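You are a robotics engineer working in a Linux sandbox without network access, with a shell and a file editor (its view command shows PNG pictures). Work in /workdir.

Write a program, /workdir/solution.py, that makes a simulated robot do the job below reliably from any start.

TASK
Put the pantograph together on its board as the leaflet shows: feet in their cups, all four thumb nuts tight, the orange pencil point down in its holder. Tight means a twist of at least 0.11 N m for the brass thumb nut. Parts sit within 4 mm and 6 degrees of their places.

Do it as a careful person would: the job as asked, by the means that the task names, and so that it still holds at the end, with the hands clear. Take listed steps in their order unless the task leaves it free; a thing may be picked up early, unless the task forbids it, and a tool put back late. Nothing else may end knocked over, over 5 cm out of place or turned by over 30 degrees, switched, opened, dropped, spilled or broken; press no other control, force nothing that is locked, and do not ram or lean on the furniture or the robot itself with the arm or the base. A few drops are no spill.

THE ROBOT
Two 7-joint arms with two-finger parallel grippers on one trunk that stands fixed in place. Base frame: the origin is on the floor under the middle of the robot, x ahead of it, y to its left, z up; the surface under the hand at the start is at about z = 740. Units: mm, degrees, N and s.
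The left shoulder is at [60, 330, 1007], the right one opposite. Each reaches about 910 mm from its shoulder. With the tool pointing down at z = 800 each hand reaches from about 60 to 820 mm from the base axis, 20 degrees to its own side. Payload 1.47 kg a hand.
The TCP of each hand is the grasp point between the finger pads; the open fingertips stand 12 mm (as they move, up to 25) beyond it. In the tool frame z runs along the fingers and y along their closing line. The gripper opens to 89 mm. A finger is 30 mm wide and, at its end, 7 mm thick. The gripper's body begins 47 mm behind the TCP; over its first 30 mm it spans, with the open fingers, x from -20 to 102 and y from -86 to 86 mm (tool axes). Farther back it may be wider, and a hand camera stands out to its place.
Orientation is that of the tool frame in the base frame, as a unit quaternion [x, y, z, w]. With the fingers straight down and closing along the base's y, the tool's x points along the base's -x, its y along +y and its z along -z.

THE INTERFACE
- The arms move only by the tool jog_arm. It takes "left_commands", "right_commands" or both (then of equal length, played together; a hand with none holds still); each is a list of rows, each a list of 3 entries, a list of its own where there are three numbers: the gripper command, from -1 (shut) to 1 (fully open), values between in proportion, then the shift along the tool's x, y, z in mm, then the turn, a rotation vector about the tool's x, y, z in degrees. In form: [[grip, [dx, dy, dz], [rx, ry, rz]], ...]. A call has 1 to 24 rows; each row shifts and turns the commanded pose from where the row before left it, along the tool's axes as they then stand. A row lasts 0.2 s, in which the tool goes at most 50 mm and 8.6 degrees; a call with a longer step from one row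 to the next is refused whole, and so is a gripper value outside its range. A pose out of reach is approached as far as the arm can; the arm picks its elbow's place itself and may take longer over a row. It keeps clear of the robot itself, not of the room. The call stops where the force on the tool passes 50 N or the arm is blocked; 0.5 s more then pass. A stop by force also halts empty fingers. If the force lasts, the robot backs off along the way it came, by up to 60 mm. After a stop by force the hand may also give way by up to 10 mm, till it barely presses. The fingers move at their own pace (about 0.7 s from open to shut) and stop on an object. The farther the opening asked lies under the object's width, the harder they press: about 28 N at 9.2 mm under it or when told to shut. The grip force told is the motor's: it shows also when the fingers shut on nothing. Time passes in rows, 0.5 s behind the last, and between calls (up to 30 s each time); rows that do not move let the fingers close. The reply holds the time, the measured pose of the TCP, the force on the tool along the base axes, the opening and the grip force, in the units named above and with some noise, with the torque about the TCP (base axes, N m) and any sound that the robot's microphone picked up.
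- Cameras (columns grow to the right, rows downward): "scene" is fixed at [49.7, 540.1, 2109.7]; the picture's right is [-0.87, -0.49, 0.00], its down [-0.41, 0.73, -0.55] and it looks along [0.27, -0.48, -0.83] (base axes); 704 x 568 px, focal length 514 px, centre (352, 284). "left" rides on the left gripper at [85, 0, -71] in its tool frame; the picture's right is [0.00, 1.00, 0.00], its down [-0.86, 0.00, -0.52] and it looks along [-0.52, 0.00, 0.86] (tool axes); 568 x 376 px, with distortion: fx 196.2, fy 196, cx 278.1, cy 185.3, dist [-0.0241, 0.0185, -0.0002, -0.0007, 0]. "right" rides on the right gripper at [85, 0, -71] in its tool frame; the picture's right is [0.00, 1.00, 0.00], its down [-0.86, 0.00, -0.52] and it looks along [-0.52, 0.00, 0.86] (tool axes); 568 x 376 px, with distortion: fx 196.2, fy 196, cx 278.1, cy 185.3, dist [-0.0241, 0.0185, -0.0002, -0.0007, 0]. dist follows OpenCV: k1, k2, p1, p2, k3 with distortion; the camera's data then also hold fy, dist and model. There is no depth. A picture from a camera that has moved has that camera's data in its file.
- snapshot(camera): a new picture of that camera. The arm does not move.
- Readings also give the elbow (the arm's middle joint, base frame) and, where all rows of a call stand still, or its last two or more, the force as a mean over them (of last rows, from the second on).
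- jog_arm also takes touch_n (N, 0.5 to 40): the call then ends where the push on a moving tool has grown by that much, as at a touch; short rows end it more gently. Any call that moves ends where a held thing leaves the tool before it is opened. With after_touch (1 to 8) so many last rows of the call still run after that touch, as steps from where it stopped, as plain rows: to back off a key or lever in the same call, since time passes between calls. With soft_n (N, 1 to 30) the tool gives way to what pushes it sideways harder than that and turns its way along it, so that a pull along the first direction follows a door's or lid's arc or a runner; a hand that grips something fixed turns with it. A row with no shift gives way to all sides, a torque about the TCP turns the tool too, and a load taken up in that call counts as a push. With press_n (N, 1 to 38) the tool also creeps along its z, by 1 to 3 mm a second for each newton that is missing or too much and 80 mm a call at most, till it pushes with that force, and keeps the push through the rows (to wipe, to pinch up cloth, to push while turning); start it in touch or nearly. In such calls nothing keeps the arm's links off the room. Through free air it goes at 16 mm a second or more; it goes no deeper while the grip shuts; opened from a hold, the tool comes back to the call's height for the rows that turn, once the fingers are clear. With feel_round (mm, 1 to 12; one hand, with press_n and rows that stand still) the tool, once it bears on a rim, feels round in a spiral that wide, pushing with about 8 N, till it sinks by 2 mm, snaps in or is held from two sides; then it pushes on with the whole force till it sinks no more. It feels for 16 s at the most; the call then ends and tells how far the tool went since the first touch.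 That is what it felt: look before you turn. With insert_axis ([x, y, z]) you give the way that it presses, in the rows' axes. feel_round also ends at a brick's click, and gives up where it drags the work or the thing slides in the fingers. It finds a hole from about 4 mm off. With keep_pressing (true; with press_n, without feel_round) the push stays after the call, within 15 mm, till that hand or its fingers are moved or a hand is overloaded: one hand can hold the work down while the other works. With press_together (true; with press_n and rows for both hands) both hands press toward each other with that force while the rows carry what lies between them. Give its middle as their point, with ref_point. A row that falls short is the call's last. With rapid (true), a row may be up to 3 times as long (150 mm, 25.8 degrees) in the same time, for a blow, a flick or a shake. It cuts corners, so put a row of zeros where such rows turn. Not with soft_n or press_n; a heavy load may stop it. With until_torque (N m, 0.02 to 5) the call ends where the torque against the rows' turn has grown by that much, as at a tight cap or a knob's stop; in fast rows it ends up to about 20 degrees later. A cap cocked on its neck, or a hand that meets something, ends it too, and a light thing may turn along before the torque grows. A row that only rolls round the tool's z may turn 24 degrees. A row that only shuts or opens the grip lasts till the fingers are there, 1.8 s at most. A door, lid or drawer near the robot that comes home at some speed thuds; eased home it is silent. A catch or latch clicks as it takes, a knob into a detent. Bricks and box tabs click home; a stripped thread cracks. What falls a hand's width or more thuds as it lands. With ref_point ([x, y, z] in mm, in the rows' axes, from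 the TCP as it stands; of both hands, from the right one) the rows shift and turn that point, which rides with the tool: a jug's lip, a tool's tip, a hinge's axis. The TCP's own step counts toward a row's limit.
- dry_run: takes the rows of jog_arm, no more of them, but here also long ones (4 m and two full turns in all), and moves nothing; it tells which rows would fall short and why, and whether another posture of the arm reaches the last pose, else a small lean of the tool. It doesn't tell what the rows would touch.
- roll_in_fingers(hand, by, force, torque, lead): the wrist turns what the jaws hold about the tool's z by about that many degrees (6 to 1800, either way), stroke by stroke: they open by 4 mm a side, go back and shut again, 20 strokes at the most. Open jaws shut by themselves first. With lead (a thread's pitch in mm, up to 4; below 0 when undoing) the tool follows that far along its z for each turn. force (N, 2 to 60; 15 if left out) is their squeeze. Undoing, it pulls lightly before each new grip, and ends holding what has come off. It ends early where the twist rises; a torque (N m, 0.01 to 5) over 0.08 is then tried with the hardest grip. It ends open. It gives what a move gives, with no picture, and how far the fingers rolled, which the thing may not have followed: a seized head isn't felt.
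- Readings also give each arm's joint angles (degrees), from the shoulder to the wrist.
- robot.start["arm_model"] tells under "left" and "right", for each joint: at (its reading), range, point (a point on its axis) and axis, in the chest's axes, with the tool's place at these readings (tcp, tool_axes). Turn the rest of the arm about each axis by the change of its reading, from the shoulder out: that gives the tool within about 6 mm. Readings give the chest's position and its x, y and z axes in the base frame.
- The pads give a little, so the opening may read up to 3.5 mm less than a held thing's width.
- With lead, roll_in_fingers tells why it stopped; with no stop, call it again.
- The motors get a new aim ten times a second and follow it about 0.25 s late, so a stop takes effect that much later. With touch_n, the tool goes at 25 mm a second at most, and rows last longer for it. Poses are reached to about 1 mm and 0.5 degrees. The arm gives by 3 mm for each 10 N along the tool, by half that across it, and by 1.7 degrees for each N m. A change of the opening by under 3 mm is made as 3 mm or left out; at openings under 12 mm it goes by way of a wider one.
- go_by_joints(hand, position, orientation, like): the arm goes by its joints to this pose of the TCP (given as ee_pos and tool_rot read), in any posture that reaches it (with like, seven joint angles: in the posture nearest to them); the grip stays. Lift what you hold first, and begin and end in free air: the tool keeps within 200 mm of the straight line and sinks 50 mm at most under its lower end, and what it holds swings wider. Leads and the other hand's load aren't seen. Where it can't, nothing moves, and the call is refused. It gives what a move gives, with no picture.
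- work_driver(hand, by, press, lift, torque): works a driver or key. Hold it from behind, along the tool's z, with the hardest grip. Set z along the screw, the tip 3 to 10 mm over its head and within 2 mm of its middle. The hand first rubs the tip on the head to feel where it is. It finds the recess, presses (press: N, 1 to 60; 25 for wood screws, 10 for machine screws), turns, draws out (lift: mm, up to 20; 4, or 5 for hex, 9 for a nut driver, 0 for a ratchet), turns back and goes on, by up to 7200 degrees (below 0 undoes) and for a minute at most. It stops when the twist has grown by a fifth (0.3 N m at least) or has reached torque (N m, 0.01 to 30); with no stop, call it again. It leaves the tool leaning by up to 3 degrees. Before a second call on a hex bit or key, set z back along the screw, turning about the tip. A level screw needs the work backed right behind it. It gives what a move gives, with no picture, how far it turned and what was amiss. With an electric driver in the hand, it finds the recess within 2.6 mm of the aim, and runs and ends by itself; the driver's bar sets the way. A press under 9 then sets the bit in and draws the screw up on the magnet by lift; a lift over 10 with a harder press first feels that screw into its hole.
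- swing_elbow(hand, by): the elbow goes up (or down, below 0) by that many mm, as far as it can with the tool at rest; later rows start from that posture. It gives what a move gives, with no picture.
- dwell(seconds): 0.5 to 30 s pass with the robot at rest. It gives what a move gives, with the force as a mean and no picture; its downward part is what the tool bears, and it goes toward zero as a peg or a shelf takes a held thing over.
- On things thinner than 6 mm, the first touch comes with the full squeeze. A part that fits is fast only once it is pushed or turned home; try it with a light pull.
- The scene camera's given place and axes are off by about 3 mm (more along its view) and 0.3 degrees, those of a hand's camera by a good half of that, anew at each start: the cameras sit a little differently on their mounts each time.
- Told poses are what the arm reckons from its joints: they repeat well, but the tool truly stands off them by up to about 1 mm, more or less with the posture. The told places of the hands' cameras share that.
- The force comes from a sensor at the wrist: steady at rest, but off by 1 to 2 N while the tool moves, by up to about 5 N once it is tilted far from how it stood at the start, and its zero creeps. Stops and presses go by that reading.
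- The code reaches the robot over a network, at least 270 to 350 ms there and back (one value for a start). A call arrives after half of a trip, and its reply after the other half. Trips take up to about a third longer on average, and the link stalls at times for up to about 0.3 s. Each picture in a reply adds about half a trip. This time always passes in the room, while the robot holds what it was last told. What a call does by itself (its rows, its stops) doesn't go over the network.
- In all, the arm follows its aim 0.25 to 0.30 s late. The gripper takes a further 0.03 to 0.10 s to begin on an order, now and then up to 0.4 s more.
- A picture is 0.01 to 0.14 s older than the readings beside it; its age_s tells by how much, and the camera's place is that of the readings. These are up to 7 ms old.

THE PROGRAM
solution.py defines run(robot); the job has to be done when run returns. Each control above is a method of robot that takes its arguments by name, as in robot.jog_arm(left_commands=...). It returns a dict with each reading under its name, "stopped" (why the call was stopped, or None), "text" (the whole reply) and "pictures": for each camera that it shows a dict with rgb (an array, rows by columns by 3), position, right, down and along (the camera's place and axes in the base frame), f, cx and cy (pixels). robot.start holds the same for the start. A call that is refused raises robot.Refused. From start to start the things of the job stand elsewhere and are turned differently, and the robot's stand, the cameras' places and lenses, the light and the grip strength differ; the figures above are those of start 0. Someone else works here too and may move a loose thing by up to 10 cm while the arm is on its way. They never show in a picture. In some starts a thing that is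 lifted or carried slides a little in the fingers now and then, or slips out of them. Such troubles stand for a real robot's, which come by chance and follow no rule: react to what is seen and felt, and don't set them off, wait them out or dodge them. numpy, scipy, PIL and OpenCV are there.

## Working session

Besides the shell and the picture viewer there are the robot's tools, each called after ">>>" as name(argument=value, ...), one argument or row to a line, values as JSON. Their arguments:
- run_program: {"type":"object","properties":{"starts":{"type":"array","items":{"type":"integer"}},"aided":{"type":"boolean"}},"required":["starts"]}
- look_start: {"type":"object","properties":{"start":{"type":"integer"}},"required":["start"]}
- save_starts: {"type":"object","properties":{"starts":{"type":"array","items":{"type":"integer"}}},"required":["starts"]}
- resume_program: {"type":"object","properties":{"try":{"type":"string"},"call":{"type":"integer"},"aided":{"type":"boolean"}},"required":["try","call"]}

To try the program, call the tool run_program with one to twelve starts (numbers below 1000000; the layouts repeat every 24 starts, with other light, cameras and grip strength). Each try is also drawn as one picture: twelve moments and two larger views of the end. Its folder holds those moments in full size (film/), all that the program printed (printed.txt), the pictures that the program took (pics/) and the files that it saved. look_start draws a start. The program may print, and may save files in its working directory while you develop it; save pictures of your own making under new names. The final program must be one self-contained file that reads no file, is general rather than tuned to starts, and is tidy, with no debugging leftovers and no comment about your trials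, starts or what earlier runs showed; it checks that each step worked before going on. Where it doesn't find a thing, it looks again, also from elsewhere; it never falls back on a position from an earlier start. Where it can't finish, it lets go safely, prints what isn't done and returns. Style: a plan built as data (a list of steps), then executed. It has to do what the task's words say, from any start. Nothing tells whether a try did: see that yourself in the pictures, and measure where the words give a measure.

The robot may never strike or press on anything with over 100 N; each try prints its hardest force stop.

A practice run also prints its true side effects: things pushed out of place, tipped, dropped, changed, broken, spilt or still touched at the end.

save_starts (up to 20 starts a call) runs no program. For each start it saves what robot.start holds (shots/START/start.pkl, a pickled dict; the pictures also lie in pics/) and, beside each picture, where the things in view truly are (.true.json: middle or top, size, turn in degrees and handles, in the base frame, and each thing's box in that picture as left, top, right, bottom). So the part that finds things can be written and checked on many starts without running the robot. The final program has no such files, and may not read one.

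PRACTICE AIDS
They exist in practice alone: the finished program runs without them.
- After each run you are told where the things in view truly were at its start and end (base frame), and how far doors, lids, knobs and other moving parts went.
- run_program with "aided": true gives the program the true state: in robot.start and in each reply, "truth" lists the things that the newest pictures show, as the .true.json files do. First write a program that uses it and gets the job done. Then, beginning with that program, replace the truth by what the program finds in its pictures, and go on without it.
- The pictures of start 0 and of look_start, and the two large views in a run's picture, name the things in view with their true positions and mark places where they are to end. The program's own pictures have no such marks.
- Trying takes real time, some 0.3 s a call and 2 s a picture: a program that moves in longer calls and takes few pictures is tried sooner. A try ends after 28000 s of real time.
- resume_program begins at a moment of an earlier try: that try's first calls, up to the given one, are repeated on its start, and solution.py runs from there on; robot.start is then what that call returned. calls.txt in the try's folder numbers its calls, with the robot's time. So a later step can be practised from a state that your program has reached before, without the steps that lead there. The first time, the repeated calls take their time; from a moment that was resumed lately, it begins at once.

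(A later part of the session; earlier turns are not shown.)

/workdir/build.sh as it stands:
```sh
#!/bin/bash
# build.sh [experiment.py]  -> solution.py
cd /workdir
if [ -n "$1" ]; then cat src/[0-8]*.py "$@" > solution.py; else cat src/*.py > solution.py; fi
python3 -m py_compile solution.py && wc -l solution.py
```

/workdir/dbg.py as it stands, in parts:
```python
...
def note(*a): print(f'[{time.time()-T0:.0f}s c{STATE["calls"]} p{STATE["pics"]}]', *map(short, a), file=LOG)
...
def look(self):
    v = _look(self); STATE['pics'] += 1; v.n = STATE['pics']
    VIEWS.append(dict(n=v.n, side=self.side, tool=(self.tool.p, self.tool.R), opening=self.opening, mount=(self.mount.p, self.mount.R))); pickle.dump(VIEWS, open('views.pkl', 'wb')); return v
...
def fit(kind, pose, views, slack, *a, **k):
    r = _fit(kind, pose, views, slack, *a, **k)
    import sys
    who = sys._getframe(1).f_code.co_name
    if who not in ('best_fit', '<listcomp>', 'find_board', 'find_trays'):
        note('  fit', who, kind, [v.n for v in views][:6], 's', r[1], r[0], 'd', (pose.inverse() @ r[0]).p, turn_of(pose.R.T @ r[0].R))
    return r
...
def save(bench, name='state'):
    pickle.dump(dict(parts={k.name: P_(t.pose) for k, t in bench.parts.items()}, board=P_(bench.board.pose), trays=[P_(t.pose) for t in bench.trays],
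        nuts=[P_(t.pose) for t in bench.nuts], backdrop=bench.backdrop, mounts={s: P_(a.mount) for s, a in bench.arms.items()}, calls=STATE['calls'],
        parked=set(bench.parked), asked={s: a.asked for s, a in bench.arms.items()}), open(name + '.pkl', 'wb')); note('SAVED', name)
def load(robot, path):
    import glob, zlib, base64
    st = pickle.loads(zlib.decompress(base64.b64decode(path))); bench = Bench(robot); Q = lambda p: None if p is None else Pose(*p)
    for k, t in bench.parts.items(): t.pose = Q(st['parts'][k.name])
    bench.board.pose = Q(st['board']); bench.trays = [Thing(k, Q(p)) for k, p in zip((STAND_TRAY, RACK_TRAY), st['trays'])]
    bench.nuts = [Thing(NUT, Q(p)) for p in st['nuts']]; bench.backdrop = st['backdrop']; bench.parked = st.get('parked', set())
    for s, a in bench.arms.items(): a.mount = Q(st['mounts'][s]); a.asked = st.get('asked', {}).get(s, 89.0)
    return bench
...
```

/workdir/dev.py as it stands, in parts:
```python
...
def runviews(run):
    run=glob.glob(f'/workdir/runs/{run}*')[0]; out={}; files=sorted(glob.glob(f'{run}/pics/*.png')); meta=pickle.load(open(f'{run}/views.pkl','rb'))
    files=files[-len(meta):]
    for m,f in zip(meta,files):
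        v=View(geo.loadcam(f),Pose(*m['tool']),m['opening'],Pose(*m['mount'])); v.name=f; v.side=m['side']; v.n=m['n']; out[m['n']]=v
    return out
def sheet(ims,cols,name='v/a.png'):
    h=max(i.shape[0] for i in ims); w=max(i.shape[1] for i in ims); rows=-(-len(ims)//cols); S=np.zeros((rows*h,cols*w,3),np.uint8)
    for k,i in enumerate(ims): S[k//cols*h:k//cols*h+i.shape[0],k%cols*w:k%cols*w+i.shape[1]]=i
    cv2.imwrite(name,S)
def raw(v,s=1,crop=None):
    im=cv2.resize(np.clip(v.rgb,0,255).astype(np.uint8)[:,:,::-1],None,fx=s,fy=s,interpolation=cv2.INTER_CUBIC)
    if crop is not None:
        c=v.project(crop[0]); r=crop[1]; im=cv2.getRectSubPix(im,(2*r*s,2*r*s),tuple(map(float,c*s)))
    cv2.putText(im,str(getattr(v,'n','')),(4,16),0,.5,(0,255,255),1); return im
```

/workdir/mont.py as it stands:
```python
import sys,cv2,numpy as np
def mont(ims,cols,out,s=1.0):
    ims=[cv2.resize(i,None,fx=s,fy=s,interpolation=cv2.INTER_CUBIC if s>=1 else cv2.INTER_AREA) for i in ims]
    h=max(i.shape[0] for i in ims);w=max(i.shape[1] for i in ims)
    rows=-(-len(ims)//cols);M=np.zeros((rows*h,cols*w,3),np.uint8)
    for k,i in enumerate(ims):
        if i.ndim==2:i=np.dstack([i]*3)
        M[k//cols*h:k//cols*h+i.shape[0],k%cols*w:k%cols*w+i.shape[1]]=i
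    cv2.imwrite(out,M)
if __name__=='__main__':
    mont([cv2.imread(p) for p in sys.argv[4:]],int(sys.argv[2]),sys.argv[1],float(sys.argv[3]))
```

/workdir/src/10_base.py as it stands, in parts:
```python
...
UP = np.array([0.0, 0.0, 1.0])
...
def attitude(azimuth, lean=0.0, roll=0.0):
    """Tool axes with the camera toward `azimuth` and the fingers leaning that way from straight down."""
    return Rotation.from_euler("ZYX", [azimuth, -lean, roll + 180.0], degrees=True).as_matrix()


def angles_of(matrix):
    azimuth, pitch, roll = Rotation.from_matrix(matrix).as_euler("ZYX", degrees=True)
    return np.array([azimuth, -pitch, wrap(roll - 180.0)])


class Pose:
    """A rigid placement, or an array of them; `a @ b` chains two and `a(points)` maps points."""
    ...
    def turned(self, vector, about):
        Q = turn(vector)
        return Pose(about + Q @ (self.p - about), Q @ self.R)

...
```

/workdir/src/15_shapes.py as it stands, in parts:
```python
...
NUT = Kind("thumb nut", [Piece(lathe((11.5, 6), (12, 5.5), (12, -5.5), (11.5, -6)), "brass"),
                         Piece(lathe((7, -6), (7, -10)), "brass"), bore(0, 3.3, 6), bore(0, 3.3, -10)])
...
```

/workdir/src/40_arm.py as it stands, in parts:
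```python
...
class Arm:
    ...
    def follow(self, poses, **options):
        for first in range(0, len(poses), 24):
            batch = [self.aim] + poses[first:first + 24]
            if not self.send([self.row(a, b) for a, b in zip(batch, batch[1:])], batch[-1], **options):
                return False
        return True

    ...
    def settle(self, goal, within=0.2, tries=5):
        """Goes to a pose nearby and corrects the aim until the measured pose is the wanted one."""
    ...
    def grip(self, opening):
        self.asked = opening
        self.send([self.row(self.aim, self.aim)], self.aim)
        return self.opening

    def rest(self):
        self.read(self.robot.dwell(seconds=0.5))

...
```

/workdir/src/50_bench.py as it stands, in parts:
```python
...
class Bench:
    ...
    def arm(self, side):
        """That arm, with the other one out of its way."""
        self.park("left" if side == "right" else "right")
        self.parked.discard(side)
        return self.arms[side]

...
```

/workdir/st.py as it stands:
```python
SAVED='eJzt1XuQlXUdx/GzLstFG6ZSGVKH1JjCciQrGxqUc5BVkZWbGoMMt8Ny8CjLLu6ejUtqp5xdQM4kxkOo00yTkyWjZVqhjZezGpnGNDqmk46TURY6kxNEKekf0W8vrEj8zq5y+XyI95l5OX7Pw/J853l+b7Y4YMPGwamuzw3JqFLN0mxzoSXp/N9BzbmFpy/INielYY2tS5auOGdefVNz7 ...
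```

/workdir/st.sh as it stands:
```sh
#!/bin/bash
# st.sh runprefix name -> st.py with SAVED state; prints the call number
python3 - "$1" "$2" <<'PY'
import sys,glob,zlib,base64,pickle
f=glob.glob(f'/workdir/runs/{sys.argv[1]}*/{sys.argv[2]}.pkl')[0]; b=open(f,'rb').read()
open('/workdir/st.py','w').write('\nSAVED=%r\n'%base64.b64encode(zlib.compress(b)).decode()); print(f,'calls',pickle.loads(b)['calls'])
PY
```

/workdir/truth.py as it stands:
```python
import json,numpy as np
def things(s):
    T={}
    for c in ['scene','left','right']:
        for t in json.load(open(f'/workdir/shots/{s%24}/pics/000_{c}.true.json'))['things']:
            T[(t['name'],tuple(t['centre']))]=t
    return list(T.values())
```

```bash
cd /workdir; awk '$1>=72' runs/019*/joints.txt | sed 's/ J .*\] w / w /' | tr -s ' ' | cut -c1-140; cat > t14.py <<'EOF'
from dev import *
V=runviews('019')
sheet([raw(V[n],4,(V[n].tool([0,0,22.]),48)) for n in (13,14,15,16,17,18,19,20)],4)
EOF
python t14.py
```

```text
72 l [654. 105. 822.] [-21. 0. -0.] w 23.7 F [ 0.2 0.3 -0.2] [-0.05 0.04 -0.01]
73 l [654. 105. 822.] [-21. 0. -0.] w 23.7 F [ 0.5 0. -0.2] [-0.01 0.07 -0.01]
75 l [655. 103. 818.] [-21. 0. -0.] w 23.7 F [0.4 0.2 0.9] [-0.03 0.09 0. ]
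76 l [655. 104. 818.] [-21. 0. -0.] w 23.7 F [ 0.3 -0.2 0.6] [-0.03 0.06 0. ]
77 l [655. 104. 818.] [-21. 0. -0.] w 23.7 F [0.1 0.1 0.4] [-0.05 0.06 0. ]
79 l [655. 105. 819.] [159. -0. 0.] w 35.6 F [0.2 0.1 0.3] [-0.02 0.03 -0.01]
80 l [655. 105. 819.] [159. -0. 0.] w 35.6 F [0.3 0.3 0.3] [-0.05 0.06 -0.01]
82 l [655. 105. 817.] [159. -0. 1.] w 35.6 F [0.4 0.3 0.2] [-0.06 0.06 0. ]
83 l [655. 105. 817.] [159. -0. 1.] w 35.6 F [0.3 0.3 0.2] [-0.06 0.05 0. ]
85 l [655. 105. 817.] [159. -0. 1.] w 35.6 F [0.6 0.4 0.2] [-0.08 0.1 -0.01]
86 l [655. 105. 817.] [159. -0. 1.] w 35.6 F [0.5 0.4 0.3] [-0.07 0.08 -0.02]
```

View /workdir/v/a.png

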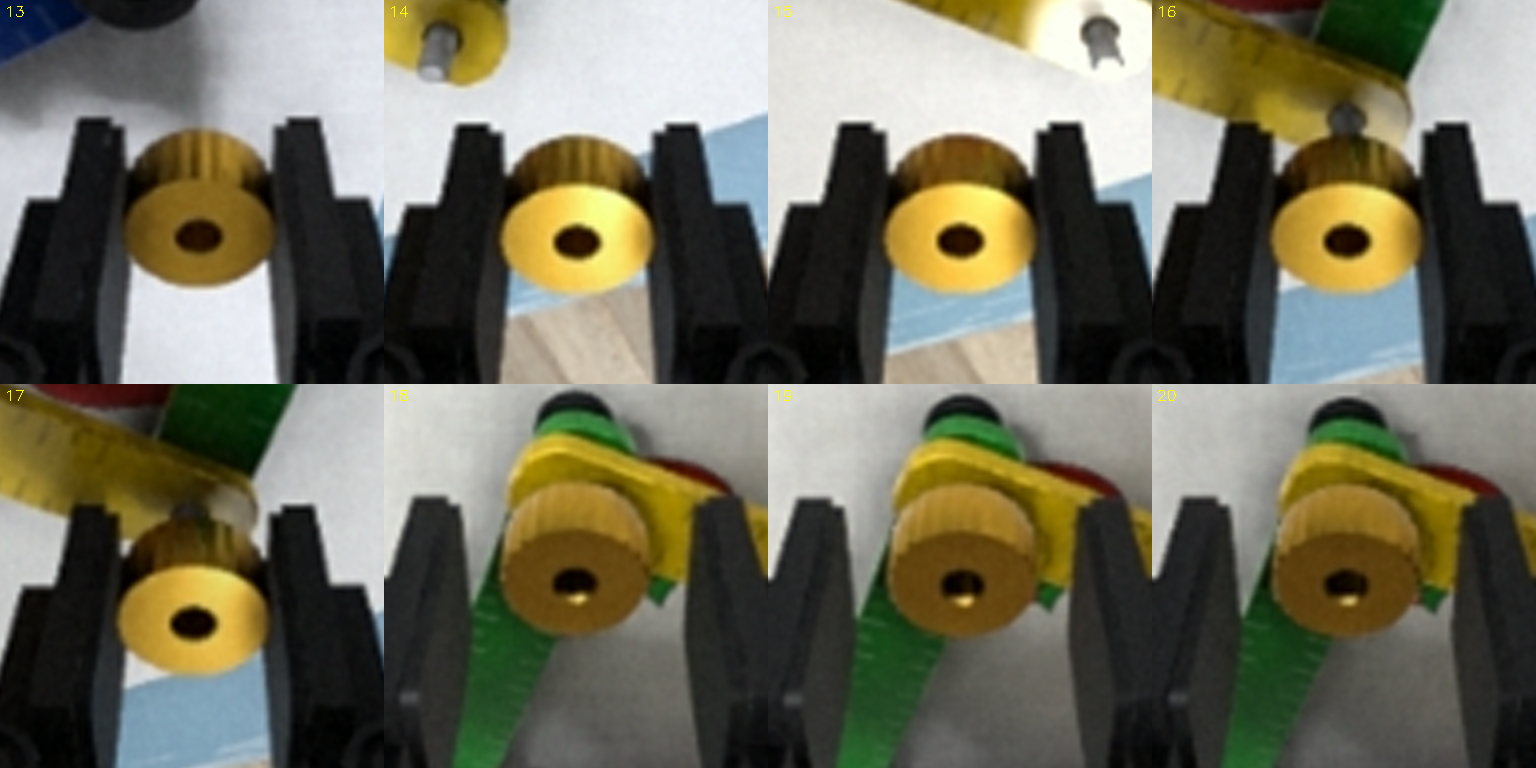

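```bash
cd /workdir; tail -2 runs/019*/calls.txt; ./st.sh 019 down
cat > x3.py <<'EOF'

@guarded
def run(robot):
    bench=load(robot,SAVED); arm=bench.arms['left']; arm.asked=36.0
    axis=np.array([654.0,105.0,791.4]); yaw=-20.8
    def tool(a,z): return Pose([*axis[:2],z+18.1],attitude(yaw+a,0))
    arm.follow([Pose(arm.aim.p,attitude(yaw+a,0)) for a in np.arange(170,119,-8.0)])
    z=791.4; done=False
    for k in range(7):
        arm.settle(tool(120,z),0.4); arm.grip(0.0); t0=arm.torque; note('grip',arm.opening,arm.force,arm.torque)
        poses=[arm.aim.turned(UP*-a,axis) for a in np.arange(10,241,10.0)]
        ok=arm.follow(poses,until_torque=0.07); note('stroke',angles_of(arm.tool.R)[0]-yaw,arm.force,arm.torque,str(arm.reply['stopped'])[:150],STATE['clock'])
        if not ok: break
        arm.grip(32.0); z-=0.67
        arm.follow([arm.aim.turned(UP*a,axis) for a in np.arange(20,241,20.0)])
    arm.rest(); save(bench,'snug')
    for k in range(30):
        arm.follow([arm.aim.turned(UP*-3.0,axis)]*3); print(round(angles_of(arm.tool.R)[0]-yaw,1),arm.torque[2],end=' | ')
        if abs(arm.torque[2])>0.7: break
    arm.grip(36.0); v=arm.look(); p,s=fit(NUT,Pose([*axis[:2],788]),[v],(.3,.3,4,0,0,0)); note('nut',p.p,s)
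EOF
./build.sh dbg.py st.py x3.py
```

```text
384 762.5 s dwell
385 762.9 s snapshot
/workdir/runs/019_start5/down.pkl calls 78
1506 solution.py
```

```bash
cd /workdir && wc -l src/*.py && cat x3.py && cat dbg.py
```

```text
  163 src/10_base.py
  135 src/15_shapes.py
  223 src/20_view.py
  201 src/30_find.py
  188 src/35_plan.py
  144 src/40_arm.py
  268 src/50_bench.py
   87 src/60_bars.py
 1409 total

@guarded
def run(robot):
    bench=load(robot,SAVED); arm=bench.arms['left']; arm.asked=36.0
    axis=np.array([654.0,105.0,791.4]); yaw=-20.8
    def tool(a,z): return Pose([*axis[:2],z+18.1],attitude(yaw+a,0))
    arm.follow([Pose(arm.aim.p,attitude(yaw+a,0)) for a in np.arange(170,119,-8.0)])
    z=791.4; done=False
    for k in range(7):
        arm.settle(tool(120,z),0.4); arm.grip(0.0); t0=arm.torque; note('grip',arm.opening,arm.force,arm.torque)
        poses=[arm.aim.turned(UP*-a,axis) for a in np.arange(10,241,10.0)]
        ok=arm.follow(poses,until_torque=0.07); note('stroke',angles_of(arm.tool.R)[0]-yaw,arm.force,arm.torque,str(arm.reply['stopped'])[:150],STATE['clock'])
        if not ok: break
        arm.grip(32.0); z-=0.67
        arm.follow([arm.aim.turned(UP*a,axis) for a in np.arange(20,241,20.0)])
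    arm.rest(); save(bench,'snug')
    for k in range(30):
        arm.follow([arm.aim.turned(UP*-3.0,axis)]*3); print(round(angles_of(arm.tool.R)[0]-yaw,1),arm.torque[2],end=' | ')
        if abs(arm.torque[2])>0.7: break
    arm.grip(36.0); v=arm.look(); p,s=fit(NUT,Pose([*axis[:2],788]),[v],(.3,.3,4,0,0,0)); note('nut',p.p,s)


import time, pickle, traceback
np.set_printoptions(precision=2, suppress=True, linewidth=250)
LOG = open('log.txt', 'a', buffering=1); T0 = time.time(); STATE = dict(calls=0, clock=0, pics=2)
def short(x):
    if isinstance(x, Pose): return f'<{x.p.round(1)} y{x.yaw:.1f} t{x.tilt:.1f}>' if x.p.ndim == 1 else '<poses>'
    if isinstance(x, (float, np.floating)): return f'{x:.2f}'
    if isinstance(x, (tuple, list)): return '(' + ' '.join(map(short, x)) + ')' if len(x) < 7 else '[..]'
    if isinstance(x, Thing): return x.kind.name
    if isinstance(x, Kind): return x.name
    if isinstance(x, Arm): return x.side
    if isinstance(x, np.ndarray): return str(x) if x.size < 13 else '[.]'
    return str(x) if isinstance(x, (str, int, bool, type(None), np.integer, np.bool_, np.str_)) else '.'
def note(*a): print(f'[{time.time()-T0:.0f}s c{STATE["calls"]} p{STATE["pics"]}]', *map(short, a), file=LOG)
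def traced(owner, name, args=True):
    f = getattr(owner, name) if owner else globals()[name]
    def g(*a, **k):
        try: r = f(*a, **k)
        except Trouble as e: note(name, 'TROUBLE', str(e)); raise
        note(name, *(a[1 if owner else 0:] if args else ()), '->', r); return r
    setattr(owner, name, g) if owner else globals().__setitem__(name, g)
_read = Arm.read
def read(self, reply):
    _read(self, reply); STATE['clock'] = reply.get('clock')
    if reply.get('stopped') and 'touch' not in str(reply['stopped']): note('STOP', self.side, reply['stopped'][:200])
    if 'sound' in reply['text'].lower() or 'heard' in reply['text'].lower(): note('SOUND', [l for l in reply['text'].splitlines() if 'sound' in l.lower() or 'heard' in l.lower()])
    if abs(self.joints[4]) > 100 or self.joints[5] < 3 or abs(self.joints[6]) > 170: note('JOINTS', self.side, self.joints.round())
    print(STATE['calls'], self.side[0], self.tool.p.round(), angles_of(self.tool.R).round(), 'J', self.joints.round(), 'E', np.round(reply[self.side + '_elbow']), 'P', np.round(posture(self.side, self.tool)), 'w', self.opening, 'F', self.force, self.torque, file=JLOG)
JLOG = open('joints.txt', 'a', buffering=1)
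Arm.read = read
VIEWS = []
_look = Arm.look
def look(self):
    v = _look(self); STATE['pics'] += 1; v.n = STATE['pics']
    VIEWS.append(dict(n=v.n, side=self.side, tool=(self.tool.p, self.tool.R), opening=self.opening, mount=(self.mount.p, self.mount.R))); pickle.dump(VIEWS, open('views.pkl', 'wb')); return v
Arm.look = look
FITS = []
_fit = fit
def fit(kind, pose, views, slack, *a, **k):
    r = _fit(kind, pose, views, slack, *a, **k)
    import sys
    who = sys._getframe(1).f_code.co_name
    if who not in ('best_fit', '<listcomp>', 'find_board', 'find_trays'):
        note('  fit', who, kind, [v.n for v in views][:6], 's', r[1], r[0], 'd', (pose.inverse() @ r[0]).p, turn_of(pose.R.T @ r[0].R))
    return r
class Counting:
    def __init__(self, robot): self._r = robot
    def __getattr__(self, n):
        f = getattr(self._r, n)
        if n in ('start', 'Refused'): return f
        def g(*a, **k):
            STATE['calls'] += 1; return f(*a, **k)
        return g
for n in ('pick', 'in_hand', 'put_down', 'locate'): traced(Bench, n)
traced(Grips, 'relay', False)
for n in ('find_bar', 'find_pencil', 'find_nut', 'nut_spots'): traced(None, n)
def P_(p): return None if p is None else (p.p, p.R)
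def save(bench, name='state'):
    pickle.dump(dict(parts={k.name: P_(t.pose) for k, t in bench.parts.items()}, board=P_(bench.board.pose), trays=[P_(t.pose) for t in bench.trays],
        nuts=[P_(t.pose) for t in bench.nuts], backdrop=bench.backdrop, mounts={s: P_(a.mount) for s, a in bench.arms.items()}, calls=STATE['calls'],
        parked=set(bench.parked), asked={s: a.asked for s, a in bench.arms.items()}), open(name + '.pkl', 'wb')); note('SAVED', name)
def load(robot, path):
    import glob, zlib, base64
    st = pickle.loads(zlib.decompress(base64.b64decode(path))); bench = Bench(robot); Q = lambda p: None if p is None else Pose(*p)
    for k, t in bench.parts.items(): t.pose = Q(st['parts'][k.name])
    bench.board.pose = Q(st['board']); bench.trays = [Thing(k, Q(p)) for k, p in zip((STAND_TRAY, RACK_TRAY), st['trays'])]
    bench.nuts = [Thing(NUT, Q(p)) for p in st['nuts']]; bench.backdrop = st['backdrop']; bench.parked = st.get('parked', set())
    for s, a in bench.arms.items(): a.mount = Q(st['mounts'][s]); a.asked = st.get('asked', {}).get(s, 89.0)
    return bench
def guarded(f):
    def run(robot):
        try: f(Counting(robot))
        except Exception as e: print(repr(e)[:200]); print(traceback.format_exc(), file=LOG)
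    return run
```

```bash
cd /workdir && cat src/10_base.py src/15_shapes.py src/35_plan.py
```

```text
"""Assembles a pantograph on its board with two arms and their hand cameras."""
import copy
import functools
import itertools
import math

import cv2
import numpy as np
from scipy.spatial.transform import Rotation

UP = np.array([0.0, 0.0, 1.0])
TABLE = 740.0
SHOULDER = {"left": np.array([60.0, 330.0, 1007.0]), "right": np.array([60.0, -330.0, 1007.0])}
CAMERA_IN_TOOL = np.array([85.0, 0.0, -71.0])
CAMERA_TILT = 31.15
EASY_REACH = 622.0
FULL_REACH = 638.0
SAFE_HEIGHT = 940.0
SIDE_LIMIT = 565.0


class Trouble(Exception):
    """A step did not work out."""


# ---------------------------------------------------------------- poses

def unit(v):
    v = np.asarray(v, float)
    return v / np.linalg.norm(v, axis=-1, keepdims=True)


def wrap(angle):
    return (angle + 180.0) % 360.0 - 180.0


def bearing(v):
    return math.degrees(math.atan2(v[1], v[0]))


def heading(angle):
    return np.array([math.cos(math.radians(angle)), math.sin(math.radians(angle)), 0.0])


def turn(vector):
    return Rotation.from_rotvec(np.asarray(vector, float), degrees=True).as_matrix()


def turn_of(matrix):
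    return Rotation.from_matrix(matrix).as_rotvec(degrees=True)


def attitude(azimuth, lean=0.0, roll=0.0):
    """Tool axes with the camera toward `azimuth` and the fingers leaning that way from straight down."""
    return Rotation.from_euler("ZYX", [azimuth, -lean, roll + 180.0], degrees=True).as_matrix()


def angles_of(matrix):
    azimuth, pitch, roll = Rotation.from_matrix(matrix).as_euler("ZYX", degrees=True)
    return np.array([azimuth, -pitch, wrap(roll - 180.0)])


class Pose:
    """A rigid placement, or an array of them; `a @ b` chains two and `a(points)` maps points."""

    def __init__(self, p=(0.0, 0.0, 0.0), R=None):
        self.p = np.array(p, float)
        self.R = np.eye(3) if R is None else np.array(R, float)

    def __call__(self, points):
        return np.asarray(points, float) @ self.R.swapaxes(-1, -2) + (self.p if self.p.ndim == 1 else self.p[..., None, :])

    def __matmul__(self, other):
        return Pose((self.R @ other.p[..., None])[..., 0] + self.p, self.R @ other.R)

    def __getitem__(self, index):
        return Pose(self.p[index], self.R[index])

    def inverse(self):
        back = self.R.swapaxes(-1, -2)
        return Pose(-(back @ self.p[..., None])[..., 0], back)

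    def shifted(self, shift):
        return Pose(self.p + shift, self.R)

    def raised(self, height):
        return self.shifted(UP * height)

    def turned(self, vector, about):
        Q = turn(vector)
        return Pose(about + Q @ (self.p - about), Q @ self.R)

    @property
    def yaw(self):
        return bearing(self.R[:, 0])

    @property
    def tilt(self):
        return math.degrees(math.acos(np.clip(self.R[2, 2], -1.0, 1.0)))


def stack(poses):
    return Pose([pose.p for pose in poses], [pose.R for pose in poses])


def spun(vector):
    return Pose(R=turn(vector))


def flat(x, y, z, yaw=0.0):
    return Pose((x, y, z), turn(UP * yaw))


def dot(a, b):
    return np.sum(a * b, -1)


def posture(side, tool):
    """Shoulder-to-wrist distance and the three wrist angles of tool poses, with the elbow up."""
    axis = tool.R[..., 2]
    flange = tool.p - 247.0 * axis - SHOULDER[side]
    forearm = unit(flange)
    for _ in range(6):
        offset = unit(forearm - dot(forearm, axis)[..., None] * axis + 1e-6)
        wrist = flange - 76.0 * offset
        span = np.linalg.norm(wrist, axis=-1)
        corner = np.arccos(np.clip((351.2 ** 2 + span ** 2 - 297.7 ** 2) / (702.4 * span), -1.0, 1.0))
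        slope = (np.arcsin(wrist[..., 2] / span) - corner - math.radians(12.75))[..., None]
        level = unit(wrist * [1.0, 1.0, 0.0])
        forearm = level * np.cos(slope) + UP * np.sin(slope)
    under = level * np.sin(slope) - UP * np.cos(slope)
    twist = np.degrees(np.arctan2(dot(axis, np.cross(forearm, under)), dot(axis, under)))
    bend = np.degrees(np.arccos(np.clip(dot(forearm, axis), -1.0, 1.0)))
    spin = np.degrees(np.arctan2(-dot(offset, tool.R[..., 1]), dot(offset, tool.R[..., 0])))
    return span, twist, bend, spin


def sideways(tool):
    """How far out to the side the wrist stands, where a wall may be."""
    return abs(tool.p[..., 1] - 247.0 * tool.R[..., 1, 2])


def strain(side, tool):
    """0 for an easy tool pose, growing toward the arm's limits, infinite beyond them."""
    span, twist, bend, spin = posture(side, tool)
    possible = (260.0 < span) & (span < FULL_REACH) & (abs(twist) < 85.0) & (15.0 < bend) & (bend < 150.0) & (abs(spin) < 155.0)
    excess = np.maximum(0.0, [(span - 600.0) / 15.0, (25.0 - bend) / 6.0, (abs(spin) - 110.0) / 30.0, (abs(twist) - 45.0) / 20.0,
                              (sideways(tool) - 510.0) / 25.0])
    return np.where(possible & (sideways(tool) < SIDE_LIMIT), np.sum(excess ** 2, 0), np.inf)


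def eased(side, tool, limit=EASY_REACH, least_bend=15.0):
    """The pose, drawn in or set more upright as far as the arm needs to keep clear of its limits."""
    inward = unit((SHOULDER[side] - tool.p) * [1.0, 1.0, 0.0])
    for _ in range(100):
        span, twist, bend, _ = posture(side, tool)
        if bend < least_bend or abs(twist) > 85.0:
            tool = Pose(tool.p, attitude(*(angles_of(tool.R) * [1.0, 0.95, 0.95])))
        elif span > limit or sideways(tool) > SIDE_LIMIT:
            tool = tool.shifted(inward * 4.0)
        else:
            break
    return tool


# ---------------------------------------------------------------- shapes

def ring(radius, z, x=0.0, count=32):
    angle = np.arange(count) * 2 * np.pi / count
    return np.stack([x + radius * np.cos(angle), radius * np.sin(angle), np.full(count, float(z))], 1)


def lathe(*profile, x=0.0):
    return np.vstack([ring(radius, z, x) for radius, z in profile])


def box(xs, ys, zs):
    return np.array([[x, y, z] for x in xs for y in ys for z in zs], float)


def skin(spans, spacing):
    """Points all over the faces of a box."""
    points = box(*(np.linspace(low, high, math.ceil((high - low) / spacing) + 1) for low, high in spans))
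    return points[np.any(np.isclose(points, np.min(spans, 1)) | np.isclose(points, np.max(spans, 1)), 1)]


def slab(half):
    """A bar's body: 20 wide, 6 thick, with rounded corners and bevelled edges."""
    corner = ring(1.0, 0.0)
    middles = np.sign(corner + [1e-6, 1e-6, 0.0]) * [half - 8.5, 1.5, 0.0]
    return np.vstack([middles + corner * r + UP * z for r, z in ((7.7, -3), (8.5, -2.2), (8.5, 2.2), (7.7, 3))])


class Piece:
    """A convex piece of a thing, or a round hole in it, and the tone that sets it off in a picture."""

    def __init__(self, points, tone, hole=False):
        self.points, self.tone, self.hole = np.asarray(points, float), tone, hole
        self.low, self.high = self.points[:, 2].min(), self.points[:, 2].max()


def stud(x):
    return Piece(lathe((2.9, 3), (2.9, 20.2), (2.2, 21), x=x), "other")


def foot(x):
    return Piece(lathe((6.5, -3), (10, -13), (10, -16), (9, -17), x=x), "black")


def bore(x, radius=3.5, top=3.0):
    return Piece(ring(radius, top, x), "other", hole=True)


def cup(x, y, inner, outer):
    at = np.array([x, y, 0.0])
    return [Piece(lathe((outer, 0), (outer, 3)) + at, "black"),
            Piece(lathe((inner, 3), (inner, 0)) + at, "white", hole=True)]


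class Kind:
    """What a thing looks like: pieces to fit it by, and further ones that only take up room."""

    def __init__(self, name, fitted, others=(), half=0.0):
        self.name, self.fitted, self.half, self.tone = name, list(fitted), half, fitted[0].tone
        self.solids = [piece for piece in self.fitted + list(others) if not piece.hole]
        self.corners = np.vstack([piece.points for piece in self.solids])
        self.points = np.vstack([skin(np.stack([piece.points.min(0), piece.points.max(0)], 1), 12.0) for piece in self.solids])


PIVOT = np.array([-165.0, -62.0, 0.0])
RISING, FALLING = 110.0 * heading(48.0), 110.0 * heading(-48.0)
RED_JOINT, APEX = PIVOT + RISING, PIVOT + 2 * RISING
TRACER, BLUE_JOINT = RED_JOINT + FALLING, APEX + FALLING
BOARD_TOP, TRAY_TOP = TABLE + 12.0, TABLE + 9.0

RED = Kind("red bar", [Piece(slab(122), "red"), bore(-110), stud(0), stud(110), foot(0), foot(110)], half=122)
GREEN = Kind("green bar", [Piece(slab(67), "green"), stud(-55), stud(55), foot(55)],
             [Piece(lathe((4, -3), (4, -17), x=-55), "other")], 67)
BLUE = Kind("blue bar", [Piece(slab(122), "blue"), bore(-110), bore(0), Piece(lathe((8, 3), (8, 17), x=110), "black"),
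                         Piece(lathe((8, -3), (8, -23), x=110), "black")], half=122)
YELLOW = Kind("yellow bar", [Piece(slab(67), "yellow"), bore(-55), bore(55)], half=67)
NUT = Kind("thumb nut", [Piece(lathe((11.5, 6), (12, 5.5), (12, -5.5), (11.5, -6)), "brass"),
                         Piece(lathe((7, -6), (7, -10)), "brass"), bore(0, 3.3, 6), bore(0, 3.3, -10)])
PENCIL = Kind("pencil", [Piece(lathe((5, 105), (5, 16)), "orange")], [Piece(lathe((5, 16), (0.5, 0)), "other")])
SHEET = Kind("board's plate", [Piece(box((-190, 190), (-125, 125), (-12, 0)), "white")])
BOARD = Kind("board", cup(*TRACER[:2], 4.6, 8.2) + cup(*APEX[:2], 10.6, 14.2) + cup(*BLUE_JOINT[:2], 10.6, 14.2)
             + [Piece(lathe((12, 0), (12, 14)) + PIVOT, "black"), Piece(lathe((3, 14), (3, 28), (2, 29)) + PIVOT, "black")],
             [SHEET.fitted[0]])
PLANK = Piece(box((-140, 140), (-90, 90), (-9, 0)), "wood")
SOCKET = Kind("pencil stand", [Piece(box((-11, 11), (49, 71), (0, 42)), "wood")])
STAND_TRAY = Kind("side board", [PLANK], SOCKET.solids)
RACK_TRAY = Kind("side board", [PLANK],
                 [Piece(box((x - 5, x + 5), (y - 17, y + 17), (0, 21)), "wood") for x, y in ((-72, 60), (72, 60), (-38, 0), (38, 0))]
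                 + [Piece(lathe((3, 0), (3, 7)) + [x, -60, 0], "other") for x in (-90, -30, 30, 90)])


class Thing:
    """A thing of the job and where it was last seen."""

    def __init__(self, kind, pose=None):
        self.kind, self.pose = kind, pose


def finger_tip(opening):
    """How far the fingertips stand beyond the TCP at this opening."""
    return float(np.interp(opening, [0, 10, 24, 32, 50, 70, 89], [24.5, 25, 25.1, 24.7, 22.9, 19, 12.3]))


def finger_boxes(opening):
    """Pad, backing and knuckle of the finger on the tool's +y side, each as its x, y and z spans."""
    y, tip = opening / 2.0, finger_tip(opening)
    return [((-15, 15), (y, y + 7), (tip - 40, tip)),
            ((-10, 10), (y + 7, y + 14), (tip - 40, tip - 10)),
            ((-15, 15), (y, y + 18), (-47, tip - 38))]


def hand_boxes(opening):
    """The whole hand as boxes in the tool frame: first the six of the fingers, then the rest."""
    y, tip = opening / 2.0, finger_tip(opening)
    one_side = finger_boxes(opening) + [((-9, 9), (y, min(y + 51, 89)), (-90, tip - 54))]
    return [(xs, (sign * ys[0], sign * ys[1])[::sign], zs) for xs, ys, zs in one_side for sign in (1, -1)] + [
        ((-24, 24), (-53, 53), (-80, -45)), ((-38, 38), (-53, 53), (-150, -80)), ((-45, 45), (-45, 57), (-290, -150)),
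        ((-55, -20), (-18, 18), (-120, -78)), ((70, 113), (-22, 22), (-102, -62)), ((38, 88), (-10, 10), (-128, -88))]


@functools.lru_cache(None)
def hand_points(opening):
    """Points on the fingers, and points on the rest of the hand."""
    boxes = hand_boxes(opening)
    return np.vstack([skin(spans, 6.0) for spans in boxes[:6]]), np.vstack([skin(spans, 15.0) for spans in boxes[6:]])


def inside(points, boxes, margin):
    """For each set of points, whether any of them lies in one of the boxes."""
    hit = np.zeros(points.shape[:-2], bool)
    for spans in np.array(boxes, float):
        hit |= np.all((points > spans[:, 0] - margin) & (points < spans[:, 1] + margin), -1).any(-1)
    return hit


# ---------------------------------------------------------------- choosing grips

class Relief:
    """The heights of everything on the table: as they are, grown sideways by three margins, and shrunk."""

    ORIGIN, STEP = FIELD[0, 0], 1.5

    def __init__(self, things, backdrop):
        self.top = cv2.resize(backdrop, None, fx=CELL / self.STEP, fy=CELL / self.STEP)
        solids = [thing.pose(piece.points) for thing in things for piece in thing.kind.solids]
        for points in sorted(solids, key=lambda points: points[:, 2].max()):
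            hull = cv2.convexHull(np.round((points[:, :2] - self.ORIGIN) / self.STEP * 8).astype(np.int32))
            cv2.fillConvexPoly(self.top, hull, float(points[:, 2].max()), shift=3)
        self.tight, self.easy, self.wide = (cv2.dilate(self.top, disc(size)) for size in (3, 9, 21))
        self.firm = cv2.erode(self.top, disc(13))

    def height(self, points, layer):
        cells = np.rint((points[..., :2] - self.ORIGIN) / self.STEP).astype(int)
        return layer[np.clip(cells[..., 1], 0, layer.shape[0] - 1), np.clip(cells[..., 0], 0, layer.shape[1] - 1)]

    def gap(self, poses, points, layer):
        """For each pose, how far the lowest of the points it carries stands above that layer."""
        gaps = [np.zeros(0)]
        for first in range(0, len(poses.p), 200):
            placed = poses[first:first + 200](points)
            gaps.append(np.min(placed[..., 2] - self.height(placed, layer), -1))
        return np.concatenate(gaps)

    def crowding(self, tools, opening):
        """How tight it is for a hand to come down to each of these poses; infinite where it cannot."""
        cost = np.zeros(len(tools.p))
        fingers, rest = hand_points(round(opening))
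        for points, layer, need, price in ((fingers, self.tight, 1.2, np.inf), (rest, self.easy, 4.0, np.inf),
                                           (fingers, self.easy, 1.2, 2.0), (rest, self.wide, 12.0, 1.5)):
            left = np.isfinite(cost)
            cost[left] += np.where(self.gap(tools[left], points, layer) < need, price, 0.0)
        return cost


def awkwardness(side, tools, openings, relief=None):
    """The cost of working at each of these tool poses; without a relief, that of the reach alone."""
    cost = np.where(tools.R[..., 2, 2] < -0.3, 1.5 * (1.0 + tools.R[..., 2, 2]), np.inf)
    for lift, share in ((0.0, 1.0), (35.0, 0.3)):
        left = np.isfinite(cost)
        cost[left] += share * strain(side, tools[left].raised(lift))
    for opening in np.unique(openings) if relief else ():
        left = np.isfinite(cost) & (openings == opening)
        cost[left] += relief.crowding(tools[left], opening)
    return cost


class Grips:
    """The ways of holding a kind of thing, as tool poses in its frame, and of putting it down for a new grip.

    `twins` are the turns about its z that leave it looking the same. Each of `rests` holds the turn
    in which it is let go, the turn in which it then comes to lie, and a price.
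    """

    def __init__(self, kind, ways, twins, play, rests):
        tools, widths, prices = zip(*ways)
        tools, widths = stack(tools), np.array(widths, float)
        fits = ~inside(tools.inverse()(kind.points), hand_boxes(widths.max() + play)[6:], 3.0)
        self.tools, self.widths, self.prices = tools[fits], widths[fits], np.array(prices)[fits]
        self.family = np.unique(np.round(self.tools.R.reshape(-1, 9), 2) + 0.0, axis=0, return_inverse=True)[1].ravel()
        self.kind, self.openings, self.rests = kind, self.widths + play, rests
        self.twins = stack([spun(UP * angle) for angle in twins])

    def costs(self, side, pose, relief, among=slice(None)):
        """For each grip its least cost on the thing lying so, and the tool pose that gives it."""
        tools = (pose @ self.twins)[:, None] @ self.tools[among]
        cost = awkwardness(side, tools, self.openings[among], relief)
        best = cost.argmin(0), np.arange(cost.shape[1])
        return cost[best], tools[best]

    def shortlist(self, cost):
        """The cheapest possible grip of each slant."""
        order = np.argsort(cost)[:np.isfinite(cost).sum()]
        return order[np.unique(self.family[order], return_index=True)[1]]

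    def lying(self, places, vector):
        """The thing turned so and resting on each of these places."""
        R = turn(vector)
        middle = R @ (self.kind.corners.max(0) + self.kind.corners.min(0)) / 2.0
        return places @ Pose((-middle[0], -middle[1], -(self.kind.corners @ R[2]).min()), R)

    def free_places(self, relief, vector):
        """Level places with room for the thing to lie in that turn, and a price for being near an edge."""
        spots = np.array(list(itertools.product(np.arange(530.0, 860.0, 12.0), np.arange(-420.0, 481.0, 20.0), [0.0])))
        spots[:, 2] = relief.height(spots, relief.top)
        spots = spots[(spots[:, 2] > TABLE - 0.1) & (spots[:, 2] < BOARD_TOP + 0.1)]
        yaws = stack([spun(UP * yaw) for yaw in range(0, 360, 10)])
        places = Pose(np.repeat(spots, len(yaws.p), 0), np.tile(yaws.R, (len(spots), 1, 1)))
        body = self.lying(Pose(), vector)(self.kind.corners)
        footing = body[body[:, 2] < 1.5] * [1, 1, 0]
        footing = footing[np.unique(np.argmax(footing @ ring(1.0, 0.0, count=8).T, 0))]
        for layer in (relief.firm, relief.easy):
            places = places[np.all(abs(relief.height(places(footing), layer) - places.p[:, 2:]) < 0.5, 1)]
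        places = places[relief.gap(places, self.lying(Pose(), vector)(self.kind.points), relief.easy) > -3.0]
        around = ring(26.0, 0.0, count=8)[:, None] + footing
        return places, 2.0 * np.mean(abs(relief.height(places(around.reshape(-1, 3)), relief.top) - places.p[:, 2:]) > 0.5, 1)

    def cheapest(self, costs, poses, relief):
        """For each pose of the thing: the least cost with one of the grips priced in `costs`, its hand and its number."""
        best = np.full(len(poses.p), np.inf), np.full(len(poses.p), "right"), np.zeros(len(poses.p), int)
        for side, cost in costs.items():
            some = self.shortlist(cost)
            if len(some):
                total = cost[some] + awkwardness(side, poses[:, None] @ self.tools[some], self.openings[some], relief)
                better = total.min(1) < best[0]
                for old, new in zip(best, (total.min(1), np.full(len(better), side), some[total.argmin(1)])):
                    old[better] = new[better]
        return best

    def relay(self, relief, picks, wanted):
        """The best place to put the thing down on the way: cost, hand, grip and the pose to let go in."""
        best = (np.inf, None, None, None)
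        for released, settled, price in self.rests:
            if price >= best[0]:
                continue
            tools = self.lying(Pose(), released) @ self.tools
            clear = tools(box((-15, 15), (0,), (finger_tip(22.0),)))[..., 2].min(1) > 1.3
            puts = {side: np.where(clear & (tools.R[:, 2, 2] < -0.3), cost + self.prices, np.inf) for side, cost in picks.items()}
            if not any(np.isfinite(cost).any() for cost in puts.values()):
                continue
            tools = self.lying(Pose(), settled) @ self.tools
            clear = tools(box((-15, 15), (0,), (finger_tip(22.0),)))[..., 2].min(1) > 1.3
            takes = {side: np.where(clear, cost, np.inf) for side, cost in wanted.items()}
            places, total = self.free_places(relief, settled)
            edges = total + np.linalg.norm(places.p - [640.0, 0.0, TABLE], axis=1) / 300.0
            for keep, detail in ((1500, None), (60, relief)):
                chosen = np.argsort(total if detail else edges)[:keep]
                places, edges = places[chosen], edges[chosen]
                first, sides, grips = self.cheapest(puts, self.lying(places, released), detail)
                twins = self.twins[::max(1, len(self.twins.p) // 4)]
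                second = np.min([self.cheapest(takes, self.lying(places, settled) @ twins[k], detail)[0] for k in range(len(twins.p))], 0)
                total = price + edges + first + np.minimum(second, 60.0)
            if len(total) and total.min() < best[0]:
                k = total.argmin()
                best = (total[k], str(sides[k]), grips[k], self.lying(places[k], released))
        return best


def pinch(point, R, across, deep):
    """The tool pose that has a point that far across its pads and that far behind the fingertips."""
    return Pose(point - R @ [across, 0.0, finger_tip(22.0) - deep], R)


def bar_grips(kind, best_place, bulges, pitch=0.0):
    ways = []
    for place, way, lean in itertools.product(np.arange(24.0 - kind.half, kind.half - 23.0, 8.0), (0, 180), range(-20, 56, 5)):
        R, slant = attitude(way, lean), math.radians(abs(lean))
        for roll, width, depth in ((0, 20, 9), (0, 20, 5), (0, 20, 1.5), (180, 20, 9), (180, 20, 2), (90, 6, 6), (-90, 6, 6)):
            covered = min(30.0, (depth + 2.0) * 2.0 / max(math.sin(2.0 * slant), 0.01))
            if covered > (6.0 if kind is YELLOW else 12.0) and all(abs(place - x) > 30.0 for x in bulges) and (roll == 0 or lean % 10 == 0):
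                tip = np.array([place, 0.0, 15.0 * math.sin(slant) - depth])
                price = ((place - best_place) / 55.0) ** 2 + (30.0 - covered) / 12.0 + 2.0 * (depth < 3) + ((lean - 15) / 35.0) ** 2
                ways.append((spun([roll, 0, 0]) @ pinch(tip, R, 0.0, 0.0), width, price))
    upright = (0.0, pitch, 0.0)
    rests = [(upright, upright, 0.0)] + [((roll, pitch, 0.0), upright, abs(roll) / 3.0) for roll in (18, -18, 24, -24)]
    rests += [((roll * 1.25, 0.0, 0.0), (roll, 0.0, 0.0), 10.0) for roll in (100, -100)]
    return Grips(kind, ways, (0, 180) if kind is YELLOW else (0,), 14.0, rests)


def pencil_grips():
    ways = [(pinch(UP * height, attitude(0, lean), 0.0, deep), 10, (lean / 50.0) ** 2 + 1.0 + (92.0 - height) / 30.0 - deep / 12.0)
            for height, lean, deep in itertools.product((92, 75, 60), range(-110, 111, 10), (12, 7, 3))]
    ways += [(pinch(UP * height, attitude(0, lean), math.copysign(across, lean), 2.5), 10, 3.0 + (lean / 50.0) ** 2)
             for height, lean, across in itertools.product((88, 70), range(-70, 71, 10), (8.0, 12.0))]
    return Grips(PENCIL, ways, range(0, 360, 15), 14.0, [((0, way, 0), (0, way, 0), 0.0) for way in (90, -90)])


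def nut_grips():
    ways = []
    for lean, across, deep in itertools.product(range(-180, 180, 5), (-11, -8, -4, 0, 4, 8, 11), (2, 4.5, 7, 10)):
        tool = pinch(np.zeros(3), attitude(0, lean), across, deep)
        line = tool.inverse()(np.linspace(-5.5, 5.5, 12)[:, None] * UP)
        covered = np.mean((abs(line[:, 0]) < 14.0) & (line[:, 2] < finger_tip(24.0) - 1.0))
        if covered > 0.55:
            ways.append((tool, 24, 5.0 * (1.0 - covered) + (across / 12.0) ** 2 + 2.0 / deep))
    rests = [((0, tilt, 0), (0, 0, 0), (tilt / 10.0) ** 2) for tilt in (0, 10, -10, 20, -20)]
    rests += [((0, tilt * 1.1, 0), (0, tilt, 0), 10.0) for tilt in (90, -90)]
    return Grips(NUT, ways, range(0, 360, 15), 10.0, rests)


GRIPS = {RED: bar_grips(RED, 0.0, (0, 110)), GREEN: bar_grips(GREEN, 0.0, (55,)), BLUE: bar_grips(BLUE, -45.0, (110,), -4.9),
         YELLOW: bar_grips(YELLOW, 0.0, ()), PENCIL: pencil_grips(), NUT: nut_grips()}
```

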